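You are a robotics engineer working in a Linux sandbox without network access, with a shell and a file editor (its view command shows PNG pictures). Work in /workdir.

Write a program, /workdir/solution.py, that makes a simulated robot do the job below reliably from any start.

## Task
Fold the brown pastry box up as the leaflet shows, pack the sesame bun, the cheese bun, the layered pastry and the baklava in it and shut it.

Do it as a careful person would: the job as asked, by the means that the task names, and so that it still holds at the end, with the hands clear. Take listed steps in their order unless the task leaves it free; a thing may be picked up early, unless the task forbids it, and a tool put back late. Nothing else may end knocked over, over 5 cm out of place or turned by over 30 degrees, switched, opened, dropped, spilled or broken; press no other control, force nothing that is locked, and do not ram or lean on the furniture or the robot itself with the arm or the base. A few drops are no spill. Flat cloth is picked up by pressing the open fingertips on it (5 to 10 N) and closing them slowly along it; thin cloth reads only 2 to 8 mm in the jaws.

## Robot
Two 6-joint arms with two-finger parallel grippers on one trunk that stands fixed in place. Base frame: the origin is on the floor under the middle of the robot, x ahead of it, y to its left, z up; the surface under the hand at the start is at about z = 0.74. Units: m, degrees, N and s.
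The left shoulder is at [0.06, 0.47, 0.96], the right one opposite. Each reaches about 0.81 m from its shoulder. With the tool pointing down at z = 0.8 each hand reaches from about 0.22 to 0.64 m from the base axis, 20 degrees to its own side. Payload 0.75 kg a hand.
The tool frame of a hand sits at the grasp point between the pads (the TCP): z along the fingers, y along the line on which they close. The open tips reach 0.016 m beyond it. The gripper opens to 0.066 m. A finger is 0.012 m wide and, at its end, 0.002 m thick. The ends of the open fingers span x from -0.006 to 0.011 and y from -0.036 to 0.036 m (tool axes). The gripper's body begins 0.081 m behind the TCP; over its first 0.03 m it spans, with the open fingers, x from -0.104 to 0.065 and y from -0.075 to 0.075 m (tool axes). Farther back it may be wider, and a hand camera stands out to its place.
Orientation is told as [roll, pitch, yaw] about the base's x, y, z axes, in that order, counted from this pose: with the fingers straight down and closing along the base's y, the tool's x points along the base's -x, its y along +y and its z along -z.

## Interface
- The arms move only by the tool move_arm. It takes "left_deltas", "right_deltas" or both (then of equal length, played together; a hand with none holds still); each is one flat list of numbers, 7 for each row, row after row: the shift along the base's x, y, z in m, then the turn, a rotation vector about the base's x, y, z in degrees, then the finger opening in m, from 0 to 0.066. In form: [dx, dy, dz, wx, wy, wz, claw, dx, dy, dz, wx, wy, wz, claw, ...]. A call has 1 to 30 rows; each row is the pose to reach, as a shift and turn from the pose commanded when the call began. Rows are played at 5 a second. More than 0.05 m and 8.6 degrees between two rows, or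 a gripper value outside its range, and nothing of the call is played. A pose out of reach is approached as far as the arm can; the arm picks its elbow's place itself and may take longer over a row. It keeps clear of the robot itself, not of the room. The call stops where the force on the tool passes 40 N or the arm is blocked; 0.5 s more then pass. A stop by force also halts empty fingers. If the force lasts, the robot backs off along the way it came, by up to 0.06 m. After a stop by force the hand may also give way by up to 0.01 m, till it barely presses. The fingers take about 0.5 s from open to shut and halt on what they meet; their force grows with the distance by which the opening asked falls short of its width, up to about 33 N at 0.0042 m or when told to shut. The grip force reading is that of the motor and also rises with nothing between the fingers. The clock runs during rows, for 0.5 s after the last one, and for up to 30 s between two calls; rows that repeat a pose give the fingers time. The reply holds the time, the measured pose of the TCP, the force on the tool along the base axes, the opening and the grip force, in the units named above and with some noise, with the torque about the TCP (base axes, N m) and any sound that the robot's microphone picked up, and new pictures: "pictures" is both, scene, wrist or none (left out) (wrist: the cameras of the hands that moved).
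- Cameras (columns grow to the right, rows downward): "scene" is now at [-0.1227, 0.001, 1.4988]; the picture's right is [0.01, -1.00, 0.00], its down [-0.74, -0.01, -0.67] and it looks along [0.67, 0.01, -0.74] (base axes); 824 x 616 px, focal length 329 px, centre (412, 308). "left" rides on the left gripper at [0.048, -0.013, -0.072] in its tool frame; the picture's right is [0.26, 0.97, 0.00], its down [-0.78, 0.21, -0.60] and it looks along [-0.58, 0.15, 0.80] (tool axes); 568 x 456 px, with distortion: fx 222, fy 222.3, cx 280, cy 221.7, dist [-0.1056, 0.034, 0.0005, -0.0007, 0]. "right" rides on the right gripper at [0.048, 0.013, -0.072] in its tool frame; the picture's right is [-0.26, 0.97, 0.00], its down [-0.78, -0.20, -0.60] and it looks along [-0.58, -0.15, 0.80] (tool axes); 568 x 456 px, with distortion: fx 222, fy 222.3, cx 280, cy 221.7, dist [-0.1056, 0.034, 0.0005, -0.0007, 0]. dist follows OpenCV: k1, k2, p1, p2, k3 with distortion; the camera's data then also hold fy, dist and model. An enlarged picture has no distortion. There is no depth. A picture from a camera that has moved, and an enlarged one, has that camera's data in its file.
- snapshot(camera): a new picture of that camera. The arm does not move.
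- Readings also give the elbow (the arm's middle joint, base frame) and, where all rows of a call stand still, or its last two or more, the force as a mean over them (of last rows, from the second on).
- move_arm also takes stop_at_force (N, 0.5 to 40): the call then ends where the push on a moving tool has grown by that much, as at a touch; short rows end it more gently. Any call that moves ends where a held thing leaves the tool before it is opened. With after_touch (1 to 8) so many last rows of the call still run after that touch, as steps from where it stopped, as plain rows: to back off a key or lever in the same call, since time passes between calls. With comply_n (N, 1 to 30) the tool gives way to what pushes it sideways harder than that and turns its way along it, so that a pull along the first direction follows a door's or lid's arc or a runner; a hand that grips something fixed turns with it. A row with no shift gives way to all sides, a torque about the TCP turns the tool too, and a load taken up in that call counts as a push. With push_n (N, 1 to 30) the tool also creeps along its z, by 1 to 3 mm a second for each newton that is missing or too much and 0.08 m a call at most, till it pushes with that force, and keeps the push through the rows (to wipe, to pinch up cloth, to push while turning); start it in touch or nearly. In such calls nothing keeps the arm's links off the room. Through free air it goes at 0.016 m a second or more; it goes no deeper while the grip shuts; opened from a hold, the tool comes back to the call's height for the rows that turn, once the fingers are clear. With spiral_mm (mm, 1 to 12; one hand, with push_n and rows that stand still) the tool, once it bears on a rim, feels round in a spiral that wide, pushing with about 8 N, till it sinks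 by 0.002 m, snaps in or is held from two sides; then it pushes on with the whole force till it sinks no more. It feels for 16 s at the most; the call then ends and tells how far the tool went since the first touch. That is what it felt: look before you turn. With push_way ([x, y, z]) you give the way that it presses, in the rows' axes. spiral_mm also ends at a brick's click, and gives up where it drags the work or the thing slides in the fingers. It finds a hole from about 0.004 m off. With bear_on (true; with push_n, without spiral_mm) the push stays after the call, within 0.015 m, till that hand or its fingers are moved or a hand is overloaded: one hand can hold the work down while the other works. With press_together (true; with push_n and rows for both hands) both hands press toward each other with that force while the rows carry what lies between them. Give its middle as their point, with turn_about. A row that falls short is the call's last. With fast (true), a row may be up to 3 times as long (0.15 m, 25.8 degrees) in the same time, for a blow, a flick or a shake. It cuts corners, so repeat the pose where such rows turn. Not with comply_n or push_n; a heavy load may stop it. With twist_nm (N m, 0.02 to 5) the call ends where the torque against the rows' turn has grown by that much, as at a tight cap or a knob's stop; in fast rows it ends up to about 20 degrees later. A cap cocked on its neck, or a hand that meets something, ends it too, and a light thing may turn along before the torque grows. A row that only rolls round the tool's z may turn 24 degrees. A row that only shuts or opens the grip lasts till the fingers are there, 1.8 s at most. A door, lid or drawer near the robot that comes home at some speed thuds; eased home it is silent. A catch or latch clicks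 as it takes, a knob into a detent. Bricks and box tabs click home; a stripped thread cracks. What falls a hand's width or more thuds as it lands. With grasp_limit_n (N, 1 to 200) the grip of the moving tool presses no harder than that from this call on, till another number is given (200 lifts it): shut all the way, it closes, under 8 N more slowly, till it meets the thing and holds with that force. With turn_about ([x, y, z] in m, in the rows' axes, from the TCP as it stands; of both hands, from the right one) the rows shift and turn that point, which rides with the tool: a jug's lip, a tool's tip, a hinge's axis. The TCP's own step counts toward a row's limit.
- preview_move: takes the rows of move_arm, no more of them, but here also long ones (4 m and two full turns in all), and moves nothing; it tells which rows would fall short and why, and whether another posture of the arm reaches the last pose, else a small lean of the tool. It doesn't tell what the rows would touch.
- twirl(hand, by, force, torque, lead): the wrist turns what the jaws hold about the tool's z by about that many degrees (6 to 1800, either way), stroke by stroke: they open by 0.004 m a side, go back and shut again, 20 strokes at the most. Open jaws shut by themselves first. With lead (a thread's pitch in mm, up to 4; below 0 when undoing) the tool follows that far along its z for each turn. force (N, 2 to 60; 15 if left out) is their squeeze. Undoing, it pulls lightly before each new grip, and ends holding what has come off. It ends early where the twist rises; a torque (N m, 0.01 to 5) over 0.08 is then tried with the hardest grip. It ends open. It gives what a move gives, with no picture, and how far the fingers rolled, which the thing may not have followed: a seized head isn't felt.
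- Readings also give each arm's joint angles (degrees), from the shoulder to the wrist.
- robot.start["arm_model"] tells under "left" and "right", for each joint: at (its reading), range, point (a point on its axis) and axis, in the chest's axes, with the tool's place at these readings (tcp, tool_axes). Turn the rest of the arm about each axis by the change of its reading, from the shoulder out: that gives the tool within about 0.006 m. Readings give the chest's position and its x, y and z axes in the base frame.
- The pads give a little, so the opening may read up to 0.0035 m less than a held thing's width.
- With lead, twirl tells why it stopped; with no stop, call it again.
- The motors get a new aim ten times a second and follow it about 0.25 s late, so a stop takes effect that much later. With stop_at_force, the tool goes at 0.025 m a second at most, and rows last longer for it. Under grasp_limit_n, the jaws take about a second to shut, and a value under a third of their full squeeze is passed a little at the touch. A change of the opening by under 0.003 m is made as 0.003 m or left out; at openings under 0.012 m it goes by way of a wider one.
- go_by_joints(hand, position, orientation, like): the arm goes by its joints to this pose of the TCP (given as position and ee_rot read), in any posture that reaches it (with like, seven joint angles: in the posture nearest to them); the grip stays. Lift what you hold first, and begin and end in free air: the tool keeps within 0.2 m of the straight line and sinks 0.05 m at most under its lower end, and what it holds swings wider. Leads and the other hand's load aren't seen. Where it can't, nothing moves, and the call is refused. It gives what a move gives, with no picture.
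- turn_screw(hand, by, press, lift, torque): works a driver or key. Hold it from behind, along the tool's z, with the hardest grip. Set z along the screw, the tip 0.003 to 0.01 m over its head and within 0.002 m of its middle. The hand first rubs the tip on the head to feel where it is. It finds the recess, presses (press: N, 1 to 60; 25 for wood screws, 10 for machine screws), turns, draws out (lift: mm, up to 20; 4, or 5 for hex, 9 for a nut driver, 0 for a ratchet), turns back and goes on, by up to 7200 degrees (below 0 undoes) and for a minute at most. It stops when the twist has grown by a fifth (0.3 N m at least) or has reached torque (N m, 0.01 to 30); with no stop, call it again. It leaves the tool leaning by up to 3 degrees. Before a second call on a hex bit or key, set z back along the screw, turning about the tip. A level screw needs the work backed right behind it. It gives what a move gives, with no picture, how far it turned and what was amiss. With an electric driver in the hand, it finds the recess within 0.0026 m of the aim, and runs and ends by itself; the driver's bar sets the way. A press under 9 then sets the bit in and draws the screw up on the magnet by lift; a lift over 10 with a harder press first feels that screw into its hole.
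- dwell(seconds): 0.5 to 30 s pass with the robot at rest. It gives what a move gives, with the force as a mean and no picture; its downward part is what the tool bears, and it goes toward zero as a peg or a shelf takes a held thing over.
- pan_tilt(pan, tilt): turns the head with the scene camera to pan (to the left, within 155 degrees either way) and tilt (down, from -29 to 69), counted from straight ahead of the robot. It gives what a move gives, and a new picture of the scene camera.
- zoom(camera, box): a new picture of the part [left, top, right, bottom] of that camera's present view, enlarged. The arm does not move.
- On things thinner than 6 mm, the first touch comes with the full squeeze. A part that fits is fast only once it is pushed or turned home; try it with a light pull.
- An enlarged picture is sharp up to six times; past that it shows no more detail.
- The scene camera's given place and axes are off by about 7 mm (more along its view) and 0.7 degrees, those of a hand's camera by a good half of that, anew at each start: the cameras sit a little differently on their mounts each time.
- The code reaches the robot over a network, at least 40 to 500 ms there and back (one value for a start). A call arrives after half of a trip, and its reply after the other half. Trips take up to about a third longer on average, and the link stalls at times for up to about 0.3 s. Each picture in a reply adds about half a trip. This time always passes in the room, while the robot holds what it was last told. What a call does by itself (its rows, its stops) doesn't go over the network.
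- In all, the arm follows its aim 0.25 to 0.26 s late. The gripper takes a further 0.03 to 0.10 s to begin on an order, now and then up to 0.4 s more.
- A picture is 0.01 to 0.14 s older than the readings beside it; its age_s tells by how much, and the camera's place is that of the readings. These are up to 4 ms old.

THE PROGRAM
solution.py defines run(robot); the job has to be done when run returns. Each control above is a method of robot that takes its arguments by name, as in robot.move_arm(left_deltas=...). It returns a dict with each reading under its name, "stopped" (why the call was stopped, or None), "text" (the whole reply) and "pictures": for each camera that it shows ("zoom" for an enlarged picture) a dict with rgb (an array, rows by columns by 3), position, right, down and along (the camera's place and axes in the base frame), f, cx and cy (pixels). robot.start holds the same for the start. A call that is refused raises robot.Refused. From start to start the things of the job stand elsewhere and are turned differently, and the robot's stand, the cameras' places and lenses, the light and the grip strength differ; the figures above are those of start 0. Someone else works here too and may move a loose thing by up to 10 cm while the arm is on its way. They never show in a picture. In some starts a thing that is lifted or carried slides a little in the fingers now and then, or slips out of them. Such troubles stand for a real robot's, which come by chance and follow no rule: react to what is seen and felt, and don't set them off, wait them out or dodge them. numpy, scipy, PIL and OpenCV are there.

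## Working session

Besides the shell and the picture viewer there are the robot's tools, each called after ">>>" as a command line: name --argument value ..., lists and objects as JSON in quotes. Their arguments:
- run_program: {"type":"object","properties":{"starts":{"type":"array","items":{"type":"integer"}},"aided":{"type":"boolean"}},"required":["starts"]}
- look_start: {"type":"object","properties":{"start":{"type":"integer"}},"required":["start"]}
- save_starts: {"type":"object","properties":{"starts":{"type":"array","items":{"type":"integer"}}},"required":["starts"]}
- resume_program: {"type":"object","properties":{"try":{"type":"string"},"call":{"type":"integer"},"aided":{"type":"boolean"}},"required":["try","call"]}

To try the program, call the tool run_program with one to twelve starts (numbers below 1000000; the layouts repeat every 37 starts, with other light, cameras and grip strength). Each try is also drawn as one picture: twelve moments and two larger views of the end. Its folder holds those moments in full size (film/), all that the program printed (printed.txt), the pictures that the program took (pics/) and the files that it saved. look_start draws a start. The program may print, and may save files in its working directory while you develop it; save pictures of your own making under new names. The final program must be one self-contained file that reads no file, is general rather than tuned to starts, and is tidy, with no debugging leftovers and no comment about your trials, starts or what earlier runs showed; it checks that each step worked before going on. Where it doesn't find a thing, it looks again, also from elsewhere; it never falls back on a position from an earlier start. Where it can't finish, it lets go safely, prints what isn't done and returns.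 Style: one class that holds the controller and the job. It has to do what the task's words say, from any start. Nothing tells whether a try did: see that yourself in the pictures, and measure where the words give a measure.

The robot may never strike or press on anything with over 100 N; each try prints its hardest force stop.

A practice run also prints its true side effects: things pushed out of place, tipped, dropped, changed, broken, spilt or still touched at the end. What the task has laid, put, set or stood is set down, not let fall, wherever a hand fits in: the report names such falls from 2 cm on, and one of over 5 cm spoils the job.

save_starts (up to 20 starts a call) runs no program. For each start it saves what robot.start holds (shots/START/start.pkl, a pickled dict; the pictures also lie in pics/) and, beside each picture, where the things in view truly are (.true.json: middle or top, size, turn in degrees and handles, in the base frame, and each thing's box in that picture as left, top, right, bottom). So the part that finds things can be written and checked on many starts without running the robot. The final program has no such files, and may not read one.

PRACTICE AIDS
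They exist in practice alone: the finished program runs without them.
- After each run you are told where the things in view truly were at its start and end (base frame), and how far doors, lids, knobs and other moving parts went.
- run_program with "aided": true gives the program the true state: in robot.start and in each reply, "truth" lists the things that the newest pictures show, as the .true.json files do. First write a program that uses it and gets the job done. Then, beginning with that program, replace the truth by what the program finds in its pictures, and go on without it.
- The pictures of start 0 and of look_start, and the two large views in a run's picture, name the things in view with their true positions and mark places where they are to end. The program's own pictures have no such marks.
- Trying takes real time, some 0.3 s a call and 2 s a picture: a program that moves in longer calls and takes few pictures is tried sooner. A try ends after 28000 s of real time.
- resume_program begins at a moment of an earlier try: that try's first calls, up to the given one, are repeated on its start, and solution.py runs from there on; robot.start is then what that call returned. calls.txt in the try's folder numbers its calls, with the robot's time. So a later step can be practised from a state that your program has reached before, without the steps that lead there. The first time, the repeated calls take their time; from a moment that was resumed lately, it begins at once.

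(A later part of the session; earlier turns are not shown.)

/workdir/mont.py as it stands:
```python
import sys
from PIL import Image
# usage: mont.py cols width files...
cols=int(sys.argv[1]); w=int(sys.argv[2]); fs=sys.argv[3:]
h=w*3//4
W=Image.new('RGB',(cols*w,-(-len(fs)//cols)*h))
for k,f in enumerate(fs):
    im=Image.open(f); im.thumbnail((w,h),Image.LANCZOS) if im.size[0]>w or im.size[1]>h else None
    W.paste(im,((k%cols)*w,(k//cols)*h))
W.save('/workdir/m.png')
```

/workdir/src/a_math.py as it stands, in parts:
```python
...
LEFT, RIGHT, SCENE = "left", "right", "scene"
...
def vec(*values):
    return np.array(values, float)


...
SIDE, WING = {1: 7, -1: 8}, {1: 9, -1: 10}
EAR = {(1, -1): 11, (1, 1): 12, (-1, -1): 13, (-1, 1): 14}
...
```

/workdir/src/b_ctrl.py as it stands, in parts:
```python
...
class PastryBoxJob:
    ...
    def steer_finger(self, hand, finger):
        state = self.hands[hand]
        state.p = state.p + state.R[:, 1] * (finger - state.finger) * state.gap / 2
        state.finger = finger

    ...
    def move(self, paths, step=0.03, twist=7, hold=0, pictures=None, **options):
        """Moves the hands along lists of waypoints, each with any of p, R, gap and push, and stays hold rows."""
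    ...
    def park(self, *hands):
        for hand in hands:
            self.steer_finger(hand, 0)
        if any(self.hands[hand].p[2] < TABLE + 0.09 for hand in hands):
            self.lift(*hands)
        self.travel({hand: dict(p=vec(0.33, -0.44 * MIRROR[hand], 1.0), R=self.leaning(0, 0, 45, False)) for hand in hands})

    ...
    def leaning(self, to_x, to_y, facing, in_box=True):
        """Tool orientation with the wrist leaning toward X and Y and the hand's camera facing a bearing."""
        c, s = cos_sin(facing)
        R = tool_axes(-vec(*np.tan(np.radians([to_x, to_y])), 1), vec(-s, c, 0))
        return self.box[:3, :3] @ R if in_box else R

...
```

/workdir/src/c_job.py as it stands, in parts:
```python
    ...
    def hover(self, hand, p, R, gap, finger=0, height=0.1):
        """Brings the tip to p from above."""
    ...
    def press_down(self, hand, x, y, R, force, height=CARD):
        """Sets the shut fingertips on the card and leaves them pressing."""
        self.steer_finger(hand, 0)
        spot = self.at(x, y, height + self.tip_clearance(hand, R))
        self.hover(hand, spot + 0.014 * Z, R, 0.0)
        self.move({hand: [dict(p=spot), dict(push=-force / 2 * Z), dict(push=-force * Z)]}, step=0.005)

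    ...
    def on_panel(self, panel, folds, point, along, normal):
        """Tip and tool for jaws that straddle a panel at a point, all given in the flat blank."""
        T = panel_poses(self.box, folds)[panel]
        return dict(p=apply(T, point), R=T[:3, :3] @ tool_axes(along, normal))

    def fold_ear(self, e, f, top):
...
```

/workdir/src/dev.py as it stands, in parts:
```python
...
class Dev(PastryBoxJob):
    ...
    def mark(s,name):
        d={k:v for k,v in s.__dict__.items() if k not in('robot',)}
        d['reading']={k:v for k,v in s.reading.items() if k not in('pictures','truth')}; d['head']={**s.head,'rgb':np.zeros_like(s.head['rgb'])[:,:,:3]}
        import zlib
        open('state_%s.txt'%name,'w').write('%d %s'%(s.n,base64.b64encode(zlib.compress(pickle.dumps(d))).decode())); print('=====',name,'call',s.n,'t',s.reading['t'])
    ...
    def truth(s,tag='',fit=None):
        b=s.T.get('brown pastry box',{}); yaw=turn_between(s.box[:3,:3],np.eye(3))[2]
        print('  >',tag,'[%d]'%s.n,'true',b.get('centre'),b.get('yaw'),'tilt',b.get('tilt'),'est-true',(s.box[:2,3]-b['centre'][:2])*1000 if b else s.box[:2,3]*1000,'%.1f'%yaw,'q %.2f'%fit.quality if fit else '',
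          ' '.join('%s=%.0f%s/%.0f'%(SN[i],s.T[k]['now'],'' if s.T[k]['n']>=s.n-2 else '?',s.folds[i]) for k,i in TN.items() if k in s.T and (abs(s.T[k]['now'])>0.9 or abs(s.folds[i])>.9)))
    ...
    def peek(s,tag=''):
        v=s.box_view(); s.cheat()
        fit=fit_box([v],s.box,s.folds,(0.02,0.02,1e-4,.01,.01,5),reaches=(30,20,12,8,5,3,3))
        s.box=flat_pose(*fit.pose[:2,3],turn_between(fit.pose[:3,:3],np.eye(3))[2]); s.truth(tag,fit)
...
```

```bash
cd /workdir && cat src/b_ctrl.py
```

```text
class Setback(Exception):
    """A step did not go as planned."""


class PastryBoxJob:
    """Drives both arms in calibrated coordinates and does the job."""

    def __init__(self, robot):
        self.robot = robot
        self.reading = dict(robot.start)
        self.head = robot.start["pictures"][SCENE]
        self.joint_offset = {hand: np.zeros(6) for hand in MIRROR}
        self.mount = {camera: np.zeros(6) for camera in (LEFT, RIGHT, SCENE)}
        self.box, self.folds = None, np.zeros(PANEL_COUNT)
        self.hands = {hand: SimpleNamespace(finger=0, lag=np.zeros(6), trim=np.zeros(6)) for hand in MIRROR}
        for hand, state in self.hands.items():
            self.take_up(hand)
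            q = self.joints(hand)
            state.sent = forward(hand, q - sag(hand, q))[0], TOOL_DOWN

    # ------------------------------------------------------------ motion

    def call(self, control, **arguments):
        try:
            reply = getattr(self.robot, control)(**arguments)
        except self.robot.Refused as refusal:
            raise Setback(f"{control} was refused: {refusal}") from None
        self.reading.update(reply)
        return reply

    def told_pose(self, hand):
        R = Rotation.from_euler("xyz", self.reading[hand + "_ee_rot"], degrees=True).as_matrix() @ TOOL_DOWN
        return np.array(self.reading[hand + "_position"]), R

    def joints(self, hand):
        coarse = np.radians(self.reading[hand + "_joint angles"])[[0, 1, 3, 4, 5, 6]]
        q = inverse(hand, *self.told_pose(hand), coarse)
        return coarse if q is None else q

    def gap(self, hand):
        return self.reading[hand + "_grip_width"]

    def tip_in_tool(self, hand, gap):
        """The steered point: the end of one finger's inner face, or midway between the two."""
        return vec(TIP_X, self.hands[hand].finger * gap / 2, TIP_Z)

    def tip(self, hand):
        p, R = forward(hand, self.joints(hand) + self.joint_offset[hand])
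        return p + R @ self.tip_in_tool(hand, self.gap(hand))

    def miss(self, hand):
        """How far the tip is from where it was sent."""
        return self.tip(hand) - self.hands[hand].p

    def steer_finger(self, hand, finger):
        state = self.hands[hand]
        state.p = state.p + state.R[:, 1] * (finger - state.finger) * state.gap / 2
        state.finger = finger

    def take_up(self, hand):
        """Goes on from where the hand is, which the robot also takes as commanded after a stop."""
        state = self.hands[hand]
        state.p, state.R = self.tip(hand), forward(hand, self.joints(hand) + self.joint_offset[hand])[1]
        state.q, state.gap, state.push, state.sent = self.joints(hand), self.gap(hand), NONE, self.told_pose(hand)

    def posture(self, hand, p, R, gap, near=None):
        """Joint readings that put the tip at p, None if the arm has none."""
        q = inverse(hand, p - R @ self.tip_in_tool(hand, gap), R, near)
        if q is None:
            return None
        q = q - self.joint_offset[hand]
        return q if ((q > JOINT_RANGE[:, 0]) & (q < JOINT_RANGE[:, 1])).all() else None

    def spread_out(self, paths, step, twist):
        """Fills the paths in with small steps, the same number for each hand."""
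        keys = ("p", "R", "gap", "push")
        rows = {hand: [{key: getattr(self.hands[hand], key) for key in keys}] for hand in paths}
        for k in range(max(map(len, paths.values()))):
            legs = {hand: (rows[hand][-1], {**rows[hand][-1], **path[min(k, len(path) - 1)]})
                    for hand, path in paths.items()}
            count = max(max(np.linalg.norm(b["p"] - a["p"]) / step, np.linalg.norm(turn_between(b["R"], a["R"])) / twist)
                        for a, b in legs.values())
            count = max(1, int(np.ceil(count - 1e-6)))
            for hand, (a, b) in legs.items():
                for share in np.arange(1, count + 1) / count:
                    row = {key: a[key] * (1 - share) + b[key] * share for key in ("p", "gap", "push")}
                    rows[hand].append({**row, "R": turn(turn_between(b["R"], a["R"]) * share) @ a["R"]})
        return {hand: path[1:] for hand, path in rows.items()}

    def commands(self, hand, rows):
        """Poses to command so that the soft joints reach the rows and press with the rows' push."""
        state, out = self.hands[hand], []
        last, lag = state.q, state.lag
        for row in rows:
            q = self.posture(hand, row["p"], row["R"], row["gap"], last)
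            if q is None or row["p"][2] < TABLE - 0.006:
                raise Setback(f"the {hand} hand cannot go to {np.round(row['p'], 3)}")
            lag, last = np.clip(lag + (q - last) / np.radians(0.25), -1, 1), q
            give = jacobian(hand, q, self.tip_in_tool(hand, row["gap"])).T @ row["push"] / JOINT_STIFFNESS
            droop = sag(hand, q)
            lead = (JOINT_FRICTION + FRICTION_PER_SAG * np.abs(droop)) * lag
            out.append((*forward(hand, q - droop + lead + give + state.trim), row["gap"]))
        return out, dict(rows[-1], q=last, lag=lag)

    def move(self, paths, step=0.03, twist=7, hold=0, pictures=None, **options):
        """Moves the hands along lists of waypoints, each with any of p, R, gap and push, and stays hold rows."""
        paths = {hand: [path] if isinstance(path, dict) else path for hand, path in paths.items()}
        rows = {hand: path + path[-1:] * hold for hand, path in self.spread_out(paths, step, twist).items()}
        planned = {hand: self.commands(hand, path) for hand, path in rows.items()}
        played = {hand: [(*self.hands[hand].sent, 0)] for hand in rows}
        for goals in zip(*(poses for poses, _ in planned.values())):
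            legs = {hand: (played[hand][-1], goal) for hand, goal in zip(rows, goals)}
            count = 1 + int(max(max(np.linalg.norm(b[0] - a[0]) / 0.048, np.linalg.norm(turn_between(b[1], a[1])) / 8.3)
                                for a, b in legs.values()))
            for hand, (a, b) in legs.items():
                played[hand] += [(a[0] + (b[0] - a[0]) * share, turn(turn_between(b[1], a[1]) * share) @ a[1], b[2])
                                 for share in np.arange(1, count + 1) / count]
        total = len(next(iter(played.values())))
        for first in range(1, total, 30):
            deltas = {}
            for hand, poses in played.items():
                p0, R0 = self.hands[hand].sent
                deltas[hand + "_deltas"] = [float(x) for p, R, gap in poses[first:first + 30]
                                            for x in (*(p - p0), *turn_between(R, R0), np.clip(gap, 0, FULL_GAP))]
            if pictures and first + 30 >= total:
                options["pictures"] = pictures
            reply = self.call("move_arm", **deltas, **options)
            if reply["stopped"] or "short" in reply["text"]:
                for hand in rows:
                    self.take_up(hand)
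                raise Setback(f"the arm was stopped: {reply['stopped']}")
            for hand, poses in played.items():
                self.hands[hand].sent = poses[first:first + 30][-1][:2]
        for hand, (_, reached) in planned.items():
            vars(self.hands[hand]).update(reached)
        return reply

    def settle(self, hand):
        """In free air: takes out what the tip is still off."""
        state = self.hands[hand]
        state.trim = np.clip(state.trim + state.q - self.joints(hand), -0.02, 0.02)

    def travel(self, goals, **options):
        """Long moves through free air, evenly in the joints and never lower than their ends."""
        paths = {}
        for hand, goal in goals.items():
            state = self.hands[hand]
            goal = {"R": state.R, "gap": state.gap, **goal}
            q = self.posture(hand, goal["p"], goal["R"], goal["gap"])
            if q is None:
                raise Setback(f"the {hand} hand cannot reach {np.round(goal['p'], 3)}")
            paths[hand], state.trim = [], np.zeros(6)
            count = 2 + int(np.abs(q - state.q).max() / np.radians(7))
            for share in np.arange(1, count + 1) / count:
                p, R = forward(hand, state.q + (q - state.q) * share + self.joint_offset[hand])
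                p = p + R @ self.tip_in_tool(hand, goal["gap"])
                p[2] = max(p[2], min(state.p[2], goal["p"][2]))
                paths[hand].append(dict(p=p, R=R, gap=goal["gap"], push=NONE))
        return self.move(paths, step=0.047, twist=8.2, **options)

    def raised(self, hand, height):
        p = self.hands[hand].p
        return vec(p[0], p[1], max(p[2], TABLE + height))

    def lift(self, *hands, height=0.1):
        self.move({hand: [dict(push=NONE), dict(p=self.raised(hand, height))] for hand in hands})

    def park(self, *hands):
        for hand in hands:
            self.steer_finger(hand, 0)
        if any(self.hands[hand].p[2] < TABLE + 0.09 for hand in hands):
            self.lift(*hands)
        self.travel({hand: dict(p=vec(0.33, -0.44 * MIRROR[hand], 1.0), R=self.leaning(0, 0, 45, False)) for hand in hands})

    # ------------------------------------------------------------ the box's frame

    def at(self, x, y, z=0.0):
        return apply(self.box, vec(x, y, z))

    def way(self, x, y, z=0.0):
        return self.box[:3, :3] @ vec(x, y, z)

    def in_box(self, p):
        return (p - self.box[:3, 3]) @ self.box[:3, :3]

    def leaning(self, to_x, to_y, facing, in_box=True):
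        """Tool orientation with the wrist leaning toward X and Y and the hand's camera facing a bearing."""
        c, s = cos_sin(facing)
        R = tool_axes(-vec(*np.tan(np.radians([to_x, to_y])), 1), vec(-s, c, 0))
        return self.box[:3, :3] @ R if in_box else R

    def reaching(self, hand, points, facing, lean=(0, 0), reach=0.575):
        """The orientation with the least added lean toward the shoulder that brings all points within reach."""
        toward = unit((shoulder(hand) - np.mean(points, 0))[:2]) @ self.box[:2, :2]
        for extra in np.arange(0, 1.3, 0.05):
            R = self.leaning(*np.degrees(np.arctan(np.tan(np.radians(lean)) + extra * toward)), facing)
            if np.linalg.norm(np.array(points) - R[:, 2] * (WRIST_TO_TCP + TIP_Z) - shoulder(hand), axis=1).max() < reach:
                return R
        raise Setback(f"the box is out of the {hand} hand's reach")

    def tip_clearance(self, hand, R):
        """How far the lowest corner of the fingertip lies below the steered point."""
        finger = self.hands[hand].finger
        thickness = abs(R[2, 1]) if finger == 0 else max(0, -finger * R[2, 1])
        return abs(R[2, 0]) * TIP_HALF_WIDTH + thickness * TIP_THICKNESS

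    # ------------------------------------------------------------ seeing

    def camera_pose(self, view, joint_offset, mount):
        pose = view.told @ nudge(mount)
        if view.camera == SCENE:
            return pose
        true, told = (rigid(*forward(view.camera, view.q + offset)[::-1]) for offset in (joint_offset, 0))
        return true @ np.linalg.inv(told) @ pose

    def view(self, camera, picture):
        view = make_view(picture)
        view.camera, view.q = camera, None if camera == SCENE else self.joints(camera)
        view.pose = self.camera_pose(view, self.joint_offset.get(camera), self.mount[camera])
        return view

    def hand_view(self, hand):
        return self.view(hand, self.call("snapshot", camera=hand)["pictures"][hand])

    def scene_view(self, points):
        """An enlarged picture of the head camera that shows all the points."""
        head = self.view(SCENE, self.head)
        pixels, size = project(head, points), np.array(head.rgb.shape[1::-1])
        half = np.minimum(((pixels.max(0) - pixels.min(0)) / size).max() / 2 * size + 12, size / 2)
        middle = np.clip((pixels.max(0) + pixels.min(0)) / 2, half, size - half)
        window = [int(x) for x in (*(middle - half), *(middle + half))]
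        return self.view(SCENE, self.call("zoom", camera=SCENE, box=window)["pictures"]["zoom"])

    def box_view(self):
        poses = panel_poses(self.box, self.folds)
        return self.scene_view(np.vstack([apply(T, np.c_[panel[3], np.zeros(len(panel[3]))])
                                          for T, panel in zip(poses, PANELS)]))

    def find_blank(self):
        """Finds the flat blank anywhere on the table and returns a close view of it with the fit."""
        self.head = self.call("pan_tilt", pan=8, tilt=54)["pictures"][SCENE]
        view = self.view(SCENE, self.head)
        spread = (0.01, 0.01, 0.01, 0.5, 0.5, 3)
        fits = [fit_box([view], pose, self.folds, spread, reaches=(6, 4, 3, 3)) for pose in blank_candidates(view)]
        self.box = max(fits, key=lambda fit: fit.hits).pose
        view = self.box_view()
        fit = fit_box([view], self.box, self.folds, (0.02, 0.02, 0.02, 2, 2, 3))
        if fit.quality < 0.5:
            raise Setback("the flat box is not in sight")
        self.box = flat_pose(*fit.pose[:2, 3], turn_between(fit.pose[:3, :3], np.eye(3))[2])
        return view, fit

    def look(self, free=(), hands=(), scene=True, **options):
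        """Brings the box's place and the creases in free up to date."""
        views = [self.box_view()] * scene + [self.hand_view(hand) for hand in hands]
        fit = fit_box(views, self.box, self.folds, (0.01, 0.01, 1e-4, 0.01, 0.01, 3), free,
                      **{"reaches": (20, 12, 8, 5, 3, 3), **options})
        self.box, self.folds = flat_pose(*fit.pose[:2, 3], turn_between(fit.pose[:3, :3], np.eye(3))[2]), fit.folds
        return fit

    # ------------------------------------------------------------ calibration

    def calibrate(self):
        """Finds the joints' offsets and the cameras' places from pictures of the blank in several postures."""
        postures = {LEFT: [(0, 0, 90), (-25, 0, 45), (20, 0, 0), (0, 30, -30), (0, 0, -90), (0, -20, 10)],
                    RIGHT: [(-10, -25, 90), (0, -5, 80), (-30, -10, 55), (-20, -35, 35), (15, -20, 5), (-5, -30, -25)]}
        shots = [self.measure_shot(*self.find_blank())]
        for hand, over in ((LEFT, -0.03), (RIGHT, -0.13)):
            for to_x, to_y, facing in postures[hand]:
                R, p = self.leaning(to_x, to_y, facing, False), self.at(0, over, 0.13)
                p[0] = np.clip(p[0], 0.33, 0.46)
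                while np.linalg.norm(p - R[:, 2] * (WRIST_TO_TCP + TIP_Z) - shoulder(hand)) > 0.575:
                    p[1] -= 0.01 * MIRROR[hand]
                reply = self.travel({hand: dict(p=p, R=R, gap=FULL_GAP)}, hold=2, pictures="wrist")
                view = self.view(hand, reply["pictures"][hand])
                fit = self.fit_loosely(view, self.tip(hand))
                if fit.quality > 0.7 and fit.hits > 60:
                    shots.append(self.measure_shot(view, fit))
                    self.solve_calibration(shots)
            self.park(hand)

    def fit_loosely(self, view, tip):
        """Fits the blank to a picture of a hand whose pose may be some degrees off."""
        best = None
        for tilt in [NONE] + [sign * 3 * axis for axis in (X, Y, Z) for sign in (1, -1)]:
            start = rigid(turn(tilt), tip - turn(tilt) @ tip) @ self.box
            fit = fit_box([view], start, self.folds, (0.02, 0.02, 0.02, 6, 6, 6), reaches=(20, 14, 10, 7, 5, 3, 3))
            if best is None or fit.hits > best.hits:
                best = fit
            if best.quality > 0.9:
                break
        return best

    @staticmethod
    def measure_shot(view, fit):
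        """The blank's pose before the camera, with weights that allow for what the model leaves out."""
        lever = np.radians(np.cross(np.eye(3), fit.pose[:3, 3] - view.pose[:3, 3]).T)
        carry = np.block([[np.eye(3), lever], [np.zeros((3, 3)), np.eye(3)]])
        covariance = fit.covariance + carry @ np.diag([0.0004] * 3 + [0.1 * (view.camera != SCENE)] * 3) ** 2 @ carry.T
        return SimpleNamespace(view=view, seen=fit.pose, then=view.pose, weights=np.linalg.inv(np.linalg.cholesky(covariance)))

    def solve_calibration(self, shots):
        joint_spread = np.radians([0.6, 0.8, 0.8, 2.2, 2.2, 2.2])
        hand_spread, scene_spread = [0.003] * 3 + [0.35] * 3, [0.006, 0.006, 0.01, 0.6, 0.6, 0.6]
        spread = np.r_[joint_spread, joint_spread, hand_spread, hand_spread, scene_spread]

        def unpack(x):
            parts = (x[:30] * spread).reshape(5, 6)
            return (dict(zip((LEFT, RIGHT), parts)), dict(zip((LEFT, RIGHT, SCENE), parts[2:])),
                    self.box @ nudge(vec(x[30] / 100, x[31] / 100, 0, 0, 0, x[32])))

        def misfit(x):
            offsets, mounts, box = unpack(x)
            out = [x[:30]]
            for shot in shots:
                camera = shot.view.camera
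                seen = shot.then @ np.linalg.inv(self.camera_pose(shot.view, offsets.get(camera), mounts[camera])) @ box
                out.append(shot.weights @ np.r_[seen[:3, 3] - shot.seen[:3, 3], turn_between(seen[:3, :3], shot.seen[:3, :3])])
            return np.concatenate(out)

        solution = least_squares(misfit, np.zeros(33), loss="soft_l1", f_scale=2)
        self.joint_offset, self.mount, self.box = unpack(solution.x)
        for hand, state in self.hands.items():
            sent = state.sent
            self.take_up(hand)
            state.sent = sent
        return solution
```

```bash
cd /workdir && cat src/c_job.py src/dev.py ex/c4.py mk2.py lg.sh
```

```text
    # ------------------------------------------------------------ holding and dragging

    def hover(self, hand, p, R, gap, finger=0, height=0.1):
        """Brings the tip to p from above."""
        if self.hands[hand].p[2] < TABLE + height - 0.005:
            self.lift(hand, height=height)
        self.steer_finger(hand, finger)
        self.travel({hand: dict(p=vec(p[0], p[1], max(p[2], TABLE + height)), R=R, gap=gap)})
        self.move({hand: dict(p=p)}, hold=1)
        self.settle(hand)

    def press_down(self, hand, x, y, R, force, height=CARD):
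        """Sets the shut fingertips on the card and leaves them pressing."""
        self.steer_finger(hand, 0)
        spot = self.at(x, y, height + self.tip_clearance(hand, R))
        self.hover(hand, spot + 0.014 * Z, R, 0.0)
        self.move({hand: [dict(p=spot), dict(push=-force / 2 * Z), dict(push=-force * Z)]}, step=0.005)

    def drag(self, goal, spots, force=9):
        """Slides the box to a pose under a fingertip of each hand."""
        shift, twist = goal[:3, 3] - self.box[:3, 3], turn_between(goal[:3, :3], self.box[:3, :3])
        count = 2 + int((np.linalg.norm(shift) + np.radians(abs(twist[2])) * 0.2) / 0.022)
        poses = [rigid(turn(twist * share) @ self.box[:3, :3], self.box[:3, 3] + shift * share)
                 for share in np.linspace(0, 1.15, count + 1)]
        paths = {}
        for hand, (x, y) in spots.items():
            track = np.array([apply(pose, vec(x, y, CARD)) for pose in poses])
            R = self.reaching(hand, track, 45 if hand == LEFT else 20, (0, -12 * MIRROR[hand]))
            self.press_down(hand, x, y, R, force)
            track[:, 2] = self.hands[hand].p[2]
            paths[hand] = [dict(p=b, push=force * (0.45 * unit(b - a) - Z)) for a, b in zip(track, track[1:])]
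            paths[hand].append(dict(push=-force * Z))
        self.move(paths, step=0.03)
        self.box = poses[round(count / 1.15)]
        self.park(*spots)

    # ------------------------------------------------------------ folding

    def pry(self, hand, hinge, out, length, R, force):
        """Pushes one open finger against the edge of a flat panel and lifts the edge by friction."""
        finger = int(np.sign(R[:, 1] @ self.way(*out)))
        self.steer_finger(hand, finger)
        inward = -self.way(*out)
        edge = self.at(*(hinge + out * length)) + self.tip_clearance(hand, R) * Z
        self.hover(hand, edge - inward * 0.01 + 0.014 * Z, R, FULL_GAP, finger, height=0.075)
        holder = OTHER[hand]
        holding = self.hands[holder].push
        self.move({hand: [dict(p=edge - inward * 0.01), dict(push=-5 * Z), dict(p=edge),
                          dict(push=inward * force / 2 - 5 * Z), dict(push=inward * force - 4 * Z)],
                   holder: [{}, {}, {}, dict(push=holding - inward * force / 4), dict(push=holding - inward * force / 2)]},
                  step=0.005)
        start = self.tip(hand)
        arc = [dict(p=start, push=force * inward)]
        for angle in range(5, 41, 5):
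            c, s = cos_sin(angle)
            ease = np.interp(angle, (20, 40), (force, 6))
            arc.append(dict(p=start + length * ((1 - c) * inward + s * Z), push=ease * inward))
        self.move({hand: arc, holder: [{}] * 6 + [dict(push=holding)]}, hold=1)
        if self.miss(hand) @ inward < 0.009:
            return True
        self.move({hand: [dict(push=NONE), dict(p=edge - inward * 0.012 + 0.05 * Z)]})
        self.lift(hand, height=0.075)
        return False

    def sweep(self, hand, hinge, out, radius, angles, gaps=None, force=2.0, **options):
        """Leads a fingertip round a crease, behind the panel that it pushes over."""
        path = []
        for k, angle in enumerate(angles):
            c, s = cos_sin(angle)
            along, normal = c * out + s * Z, c * Z - s * out
            path.append(dict(p=self.at(*(hinge + along * radius + (Z - normal) * CARD / 2)), push=force * self.way(*normal)))
            if gaps is not None:
                path[-1]["gap"] = np.interp(angle, *gaps)
        self.move({hand: path}, **options)

    def raise_side(self, e, y, top=136):
        hinge, out = vec(e * SIDE_X, y, 0), e * X
        for force in ((16, 18, 18, 18) if e > 0 else (9, 12, 15, 15)):
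            if self.pry(LEFT, hinge, out, 0.0535, self.leaning(e * 8, 0, 90), force):
                break
            self.look([SIDE[e]], hands=[LEFT], scene=False, reaches=(12, 8, 5, 3, 3))
        else:
            raise Setback("the side could not be lifted")
        self.sweep(LEFT, hinge, out, 0.044, np.linspace(52, top, 11), ((50, 110), (FULL_GAP, 0.03)), hold=18, pictures="wrist")
        self.truth('held')
        self.sweep(LEFT, hinge, out, 0.046, (120, 105, 90, 75), force=0)
        self.lift(LEFT)
        self.folds[SIDE[e]] = 0.58 * top

    def on_panel(self, panel, folds, point, along, normal):
        """Tip and tool for jaws that straddle a panel at a point, all given in the flat blank."""
        T = panel_poses(self.box, folds)[panel]
        return dict(p=apply(T, point), R=T[:3, :3] @ tool_axes(along, normal))

    def fold_ear(self, e, f, top):
        ear, folds = EAR[e, f], self.folds.copy()
        point, along = vec(e * 0.118, f * 0.125, 0), -e * X
        normal = Z * -f          # the camera swings round the far side
        self.steer_finger(LEFT, 0)
        grip = self.on_panel(ear, folds, point, along, normal)
        self.hover(LEFT, grip["p"] - grip["R"][:, 2] * 0.04, grip["R"], 0.035)
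        self.move({LEFT: [grip, dict(gap=0.005)]}, step=0.015, hold=2, pictures="wrist")
        self.truth('fork')
        path = []
        for angle in np.linspace(folds[ear], top, 19)[1:]:
            folds[ear], folds[SIDE[e]] = angle, np.interp(angle, (0, 40), (self.folds[SIDE[e]], 86))
            path.append(self.on_panel(ear, folds, point, along, normal))
        self.move({LEFT: path}, twist=8.2, hold=16, pictures="wrist")
        self.truth('held')
        back = [way for way, angle in zip(path, np.linspace(0, top, 19)[1:]) if angle > 0.58 * top][::-1]
        self.move({LEFT: back + [dict(gap=0.02), {}, dict(p=back[-1]["p"] + 0.06 * Z)]}, twist=8.2)
        self.folds[ear] = 0.58 * top


# ======================= DEV ONLY
import pickle, base64, builtins, sys, traceback, time
np.set_printoptions(precision=1,suppress=True,linewidth=220)
def print(*a):
    with open('log.txt','a') as f: builtins.print(*a,file=f)
TN={'front wall':FRONT,'wall top':TOP,'inner wall':INNER,'back wall':BACK,'lid':LID,'lid flap':FLAP,'right side':7,'left side':8,'right lid wing':9,'left lid wing':10,'right front ear':11,'right back ear':12,'left front ear':13,'left back ear':14}
SN=['B','fw','top','in','bw','lid','flap','S+','S-','W+','W-','E+f','E+b','E-f','E-b']
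class Dev(PastryBoxJob):
    def __init__(s,robot):
        s.n=0; s.T={}; s.quiet=False
        if STATE:
            import zlib; d=pickle.loads(zlib.decompress(base64.b64decode(STATE))); s.__dict__.update(d); s.robot=robot; s.reading={**s.reading,**robot.start}
        else: super().__init__(robot)
        s.note(robot.start)
    def mark(s,name):
        d={k:v for k,v in s.__dict__.items() if k not in('robot',)}
        d['reading']={k:v for k,v in s.reading.items() if k not in('pictures','truth')}; d['head']={**s.head,'rgb':np.zeros_like(s.head['rgb'])[:,:,:3]}
        import zlib
        open('state_%s.txt'%name,'w').write('%d %s'%(s.n,base64.b64encode(zlib.compress(pickle.dumps(d))).decode())); print('=====',name,'call',s.n,'t',s.reading['t'])
    def note(s,r):
        for t in r.get('truth') or []: s.T[t['name'].replace('brown pastry box ','')]={**t,'n':s.n}
    def call(s,control,**kw):
        s.n+=1; r=super().call(control,**kw); s.note(r)
        snd=[l for l in r['text'].split('\n') if 'sound' in l.lower() or 'click' in l.lower()]
        if snd: print('SOUND',snd)
        if r.get('stopped') or 'short' in r['text']: print('STOPPED',r.get('stopped'),[l for l in r['text'].split('\n') if 'short' in l])
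        return r
    def move(s,paths,**kw):
        try: return super().move(paths,**kw)
        finally:
            fr=sys._getframe(1)
            if fr.f_code.co_name=='travel':
                with open('joints.txt','a') as f:
                    for h in paths: f.write(' '.join(map(str,[MIRROR[h],*s.hands[h].q,*s.hands[h].lag,*s.joints(h)]))+'\n')
            if not s.quiet and s.box is not None and fr.f_code.co_name not in('park','lift','calibrate','travel'): s.show('%s:%d'%(fr.f_code.co_name,fr.f_lineno),paths)
    def show(s,tag,hs=MIRROR):
        for h in hs:
            A=s.box[:3,:3]; print(f'[{s.n}]',tag,h[0],'B',s.in_box(s.tip(h))*1000,'err',s.miss(h)@A*1000,'F',np.array(s.reading[h+'_ft_force'])@A,'g %.1f'%(s.gap(h)*1000),'q',np.round(np.degrees(s.joints(h))).astype(int))
    def truth(s,tag='',fit=None):
        b=s.T.get('brown pastry box',{}); yaw=turn_between(s.box[:3,:3],np.eye(3))[2]
        print('  >',tag,'[%d]'%s.n,'true',b.get('centre'),b.get('yaw'),'tilt',b.get('tilt'),'est-true',(s.box[:2,3]-b['centre'][:2])*1000 if b else s.box[:2,3]*1000,'%.1f'%yaw,'q %.2f'%fit.quality if fit else '',
          ' '.join('%s=%.0f%s/%.0f'%(SN[i],s.T[k]['now'],'' if s.T[k]['n']>=s.n-2 else '?',s.folds[i]) for k,i in TN.items() if k in s.T and (abs(s.T[k]['now'])>0.9 or abs(s.folds[i])>.9)))
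    def true_fold(s,i): return s.T[[k for k in TN if TN[k]==i][0]]['now']
    def cheat(s):
        for k,i in TN.items():
            if k in s.T: s.folds[i]=s.T[k]['now']
    def look(s,*a,**kw):
        fit=super().look(*a,**kw); s.truth('look:'+sys._getframe(1).f_code.co_name,fit); return fit
    def peek(s,tag=''):
        v=s.box_view(); s.cheat()
        fit=fit_box([v],s.box,s.folds,(0.02,0.02,1e-4,.01,.01,5),reaches=(30,20,12,8,5,3,3))
        s.box=flat_pose(*fit.pose[:2,3],turn_between(fit.pose[:3,:3],np.eye(3))[2]); s.truth(tag,fit)
    def measure_shot(s,view,fit):
        print('shot',view.camera,'q %.2f hits %d'%(fit.quality,fit.hits),None if view.q is None else np.round(np.degrees(view.q))); return PastryBoxJob.measure_shot(view,fit)
    def solve_calibration(s,shots):
        s.sol=None; r=super().solve_calibration(shots); s.sol=(r.cost,np.sqrt(np.diag(np.linalg.inv(r.jac.T@r.jac))),np.linalg.norm(r.fun[30:].reshape(-1,6),axis=1)); return r
    def calibrate(s):
        super().calibrate(); print('cal cost %.1f'%s.sol[0],s.sol[2])
        for h in MIRROR: print(h,np.degrees(s.joint_offset[h]),s.mount[h]*[1e3,1e3,1e3,1,1,1])
        print('scene',s.mount[SCENE]*[1e3,1e3,1e3,1,1,1]); s.truth('cal')
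def run(robot):
    b=Dev(robot)
    try: experiment(b)
    except Exception: print(traceback.format_exc())
SP={RIGHT:(0,-0.18),LEFT:(0,0.2)}
def experiment(b):
    b.drag(flat_pose(0.41,0.18,3),SP); b.peek()
    b.press_down(RIGHT,0.03,-0.075,b.reaching(RIGHT,[b.at(0.03,-0.075)],0,(-5,-35)),22)
    b.raise_side(-1,0.01); b.park(LEFT,RIGHT); b.peek('near')
    b.drag(flat_pose(0.36,0.17,0),SP); b.peek()
    b.press_down(RIGHT,-0.0,-0.04,b.reaching(RIGHT,[b.at(0.0,-0.04)],0,(0,-35)),22)
    b.raise_side(1,0.0); b.park(LEFT); b.peek('far')
    b.lift(RIGHT); b.mark('ears')
    b.press_down(RIGHT,0.0,-0.19,b.leaning(-5,-40,0),20); b.peek()
    for e,f,top in ((1,1,155),(-1,1,155),(1,-1,145),(-1,-1,145)):
        b.fold_ear(e,f,top); b.park(LEFT); b.peek('ear')
    b.park(RIGHT); b.peek(); b.mark('front')
import sys,glob
# mk2.py EXP [RUN STAGE]
parts=sorted(glob.glob('src/[a-z]_*.py'))+['src/dev.py','ex/%s.py'%sys.argv[1]]; st='None'
if len(sys.argv)>2:
    d=glob.glob('runs/%s*'%sys.argv[2])[0]; n,b=open('%s/state_%s.txt'%(d,sys.argv[3])).read().split(); st=repr(b); print('resume',d,'call',n)
open('solution.py','w').write(''.join(open(p).read() for p in parts)+'STATE=%s\n'%st)
#!/bin/bash
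d=$(ls -d /workdir/runs/* | tail -1); echo $d; cut -c1-${2:-170} $d/log.txt | grep -Ev "${1:-touch}"
```

View /workdir/start0/pics/000_scene.png

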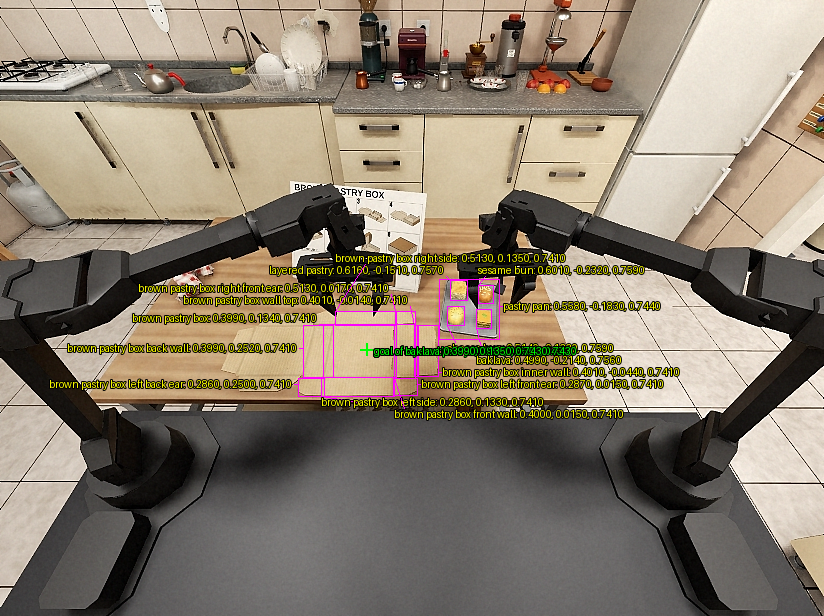

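```bash
cd /workdir && ls runs runs/026* runs/026*/pics | head -80; cat shots/0/pics/000_scene.true.json | head -c 5000
```

```text
runs:
002_start0
003_start0
004_start0
005_start0
006_start0
006_start7
007_start0
008_start0
009_start0
010_start0
011_start0
012_start8
013_start8
014_start119
014_start156
014_start193
014_start45
014_start8
014_start82
015_start8
016_start8
017_start8
018_start0
019_start0
020_start0
020_start18
020_start9
021_start7
022_start7
023_start7
024_start7
025_start7
026_start7

runs/026_start7:
calls.txt
film
film.png
joints.txt
log.txt
pics
printed.txt
solution.py
state_ears.txt

runs/026_start7/pics:
056_zoom.json
056_zoom.png
069_zoom.json
069_zoom.png
079_left.json
079_left.png
086_zoom.json
086_zoom.png
098_zoom.json
098_zoom.png
109_zoom.json
109_zoom.png
110_left.json
110_left.png
116_left.json
116_left.png
121_zoom.json
121_zoom.png
127_zoom.json
127_zoom.png
130_left.json
130_left.png
133_left.json
133_left.png
136_zoom.json
136_zoom.png
{"time_s": 0.0, "things": [{"name": "brown pastry box", "centre": [0.399, 0.134, 0.741], "size": [0.173, 0.183, 0.003], "yaw": 0.0, "tilt": 0, "foot_top_z": [0.74, 0.743], "box": [323, 324, 396, 377]}, {"name": "sesame bun", "centre": [0.601, -0.232, 0.759], "size": [0.051, 0.066, 0.03], "yaw": 80.0, "tilt": 0, "foot_top_z": [0.744, 0.774], "box": [478, 285, 493, 303]}, {"name": "brown pastry box inside", "top": [0.399, 0.135, 0.743], "size": [0.146, 0.146], "yaw": 0.0}, {"name": "cheese bun", "centre": [0.514, -0.133, 0.759], "size": [0.051, 0.066, 0.03], "yaw": 80.0, "tilt": 0, "foot_top_z": [0.744, 0.774], "box": [447, 306, 464, 325]}, {"name": "layered pastry", "centre": [0.616, -0.151, 0.757], "size": [0.046, 0.056, 0.027], "yaw": 80.0, "tilt": 0, "foot_top_z": [0.744, 0.771], "box": [450, 280,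 467, 300]}, {"name": "baklava", "centre": [0.499, -0.214, 0.756], "size": [0.038, 0.048, 0.025], "yaw": 80.0, "tilt": 0, "foot_top_z": [0.744, 0.769], "box": [476, 309, 491, 328]}, {"name": "brown pastry box left side", "centre": [0.286, 0.133, 0.741], "moves": "turns", "axis": [-0.01, 1.0, 0.0], "pivot": [0.313, 0.133, 0.741], "now": 0.0, "shut_open": [90.0, 0.0], "box": [321, 377, 394, 396]}, {"name": "brown pastry box inner wall", "centre": [0.401, -0.044, 0.741], "handles": [[0.401, -0.062, 0.741]], "moves": "turns", "axis": [-1.0, -0.01, 0.0], "pivot": [0.401, -0.018, 0.741], "now": -0.0, "shut_open": [90.0, 0.0], "box": [417, 325, 438, 376]}, {"name": "brown pastry box left front ear", "centre": [0.287, 0.015, 0.741], "handles": [[0.298, -0.007, 0.741]], "moves": "turns", "axis": [-1.0, -0.01, 0.0], "pivot": [0.286, 0.045, 0.741], "now": -0.0, "shut_open": [90.0, 0.0], "box": [393, 378, 417, 395]}, {"name": "brown pastry box wall top", "centre": [0.401, -0.014, 0.741], "moves": "turns", "axis": [-1.0, -0.01, 0.0], "pivot": [0.401, -0.011, 0.741], "now": -0.0, "shut_open": [90.0, 0.0], "box": [414, 325, 418, 376]}, {"name": "brown pastry box front wall", "centre": [0.4, 0.015, 0.741], "moves": "turns", "axis": [-1.0, -0.01, 0.0], "pivot": [0.4, 0.042, 0.741], "now": -0.0, "shut_open": [90.0, 0.0], "box": [394, 324, 415, 378]}, {"name": "brown pastry box left back ear", "centre": [0.286, 0.25, 0.741], "handles": [[0.296, 0.273, 0.741]], "moves": "turns", "axis": [1.0, 0.01, 0.0], "pivot": [0.285, 0.221, 0.741], "now": 0.0, "shut_open": [90.0, 0.0], "box": [298, 378, 324, 396]}, {"name": "pastry pan", "centre": [0.558, -0.183, 0.744], "size": [0.17, 0.22, 0.009], "yaw": 80.0, "tilt": 0, "foot_top_z": [0.74, 0.749], "box": [439, 279, 499, 339]}, {"name": "brown pastry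 box back wall", "centre": [0.399, 0.252, 0.741], "moves": "turns", "axis": [1.0, 0.01, 0.0], "pivot": [0.399, 0.225, 0.741], "now": -0.0, "shut_open": [90.0, 0.0], "box": [303, 325, 333, 377]}, {"name": "brown pastry box right front ear", "centre": [0.513, 0.017, 0.741], "handles": [[0.509, -0.006, 0.741]], "moves": "turns", "axis": [-1.0, -0.01, 0.0], "pivot": [0.514, 0.046, 0.741], "now": -0.0, "shut_open": [90.0, 0.0], "box": [395, 311, 415, 324]}, {"name": "brown pastry box right side", "centre": [0.513, 0.135, 0.741], "moves": "turns", "axis": [0.01, -1.0, 0.0], "pivot": [0.486, 0.134, 0.741], "now": 0.0, "shut_open": [90.0, 0.0], "box": [335, 311, 396, 325]}]}
```

```bash
cd /workdir && ls runs/002_start0/pics runs/003_start0/pics pics | head -40
```

```text
pics:

runs/002_start0/pics:
000_left.json
000_left.png
000_right.json
000_right.png
000_scene.json
000_scene.png
001_left.json
001_left.png
001_right.json
001_right.png
001_scene.json
001_scene.png
002_zoom.json
002_zoom.png
003_zoom.json
003_zoom.png
004_zoom.json
004_zoom.png
005_zoom.json
005_zoom.png
006_zoom.json
006_zoom.png
007_zoom.json
007_zoom.png
008_zoom.json
008_zoom.png
009_zoom.json
009_zoom.png

runs/003_start0/pics:
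000_left.json
000_left.png
000_right.json
000_right.png
000_scene.json
000_scene.png
004_zoom.json
```

```bash
cd /workdir && python3 mont.py 4 400 runs/002_start0/pics/00[2-9]_zoom.png
```

```text
(no output)
```

View /workdir/m.png

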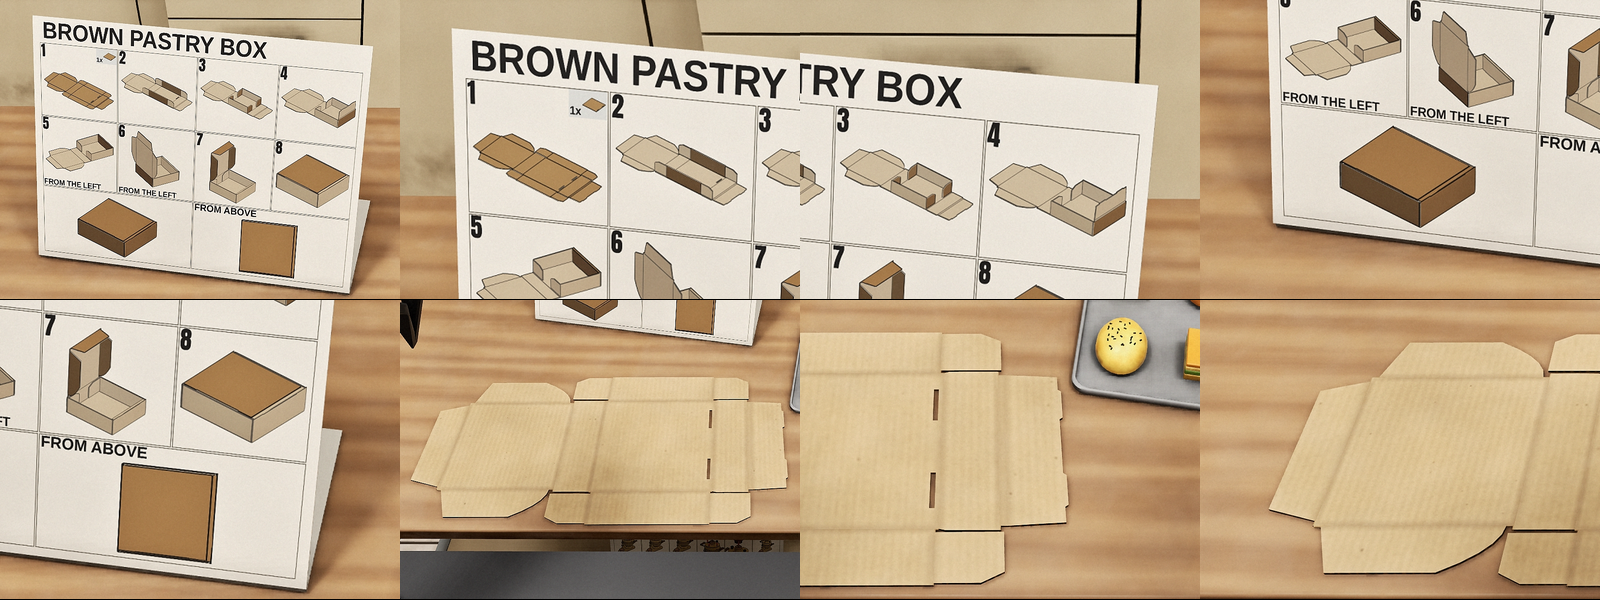

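```bash
cd /workdir && python3 - <<'E'
p='src/c_job.py'; s=open(p).read()
s=s[:s.index("    def fold_ear")]+'''    def fold_ear(self, e, f, top):
        ear, folds = EAR[e, f], self.folds.copy()
        point, along = vec(e * 0.118, f * 0.125, 0), -e * X
        normal = Z * -f          # the camera swings round the far side
        self.steer_finger(LEFT, 0)
        folds[ear], folds[SIDE[e]] = max(folds[ear], 15), 84
        grip = self.on_panel(ear, folds, point, along, normal)
        self.hover(LEFT, grip["p"] - grip["R"][:, 2] * 0.04, grip["R"], 0.055)
        self.move({LEFT: [grip, dict(gap=0.005)]}, step=0.015, hold=2, pictures="wrist")
        self.truth('fork')
        path, angles = [], np.linspace(folds[ear], top, 18)[1:]
        for angle in angles:
            folds[ear], folds[SIDE[e]] = angle, 86
            path.append(self.on_panel(ear, folds, point, along, normal))
        self.move({LEFT: path}, twist=8.2, hold=16, pictures="wrist")
        self.truth('held')
        back = [way for way, angle in zip(path, angles) if angle > 0.56 * top][::-1]
        self.move({LEFT: back + [dict(gap=0.02), {}, dict(p=back[-1]["p"] + 0.06 * Z)]}, twist=8.2)
        self.folds[ear] = 0.56 * top
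'''
open(p,'w').write(s)
E
cat > ex/c5.py <<'E'
def experiment(b):
    b.press_down(RIGHT,0.0,-0.195,b.leaning(-5,-47,0),20); b.peek()
    for e,f,top in ((1,1,160),(-1,1,160),(1,-1,152),(-1,-1,152)):
        b.fold_ear(e,f,top); b.park(LEFT); b.peek('ear')
    b.park(RIGHT); b.peek(); b.mark('front')
E
python3 mk2.py c5 026 ears
```

```text
resume runs/026_start7 call 91
```

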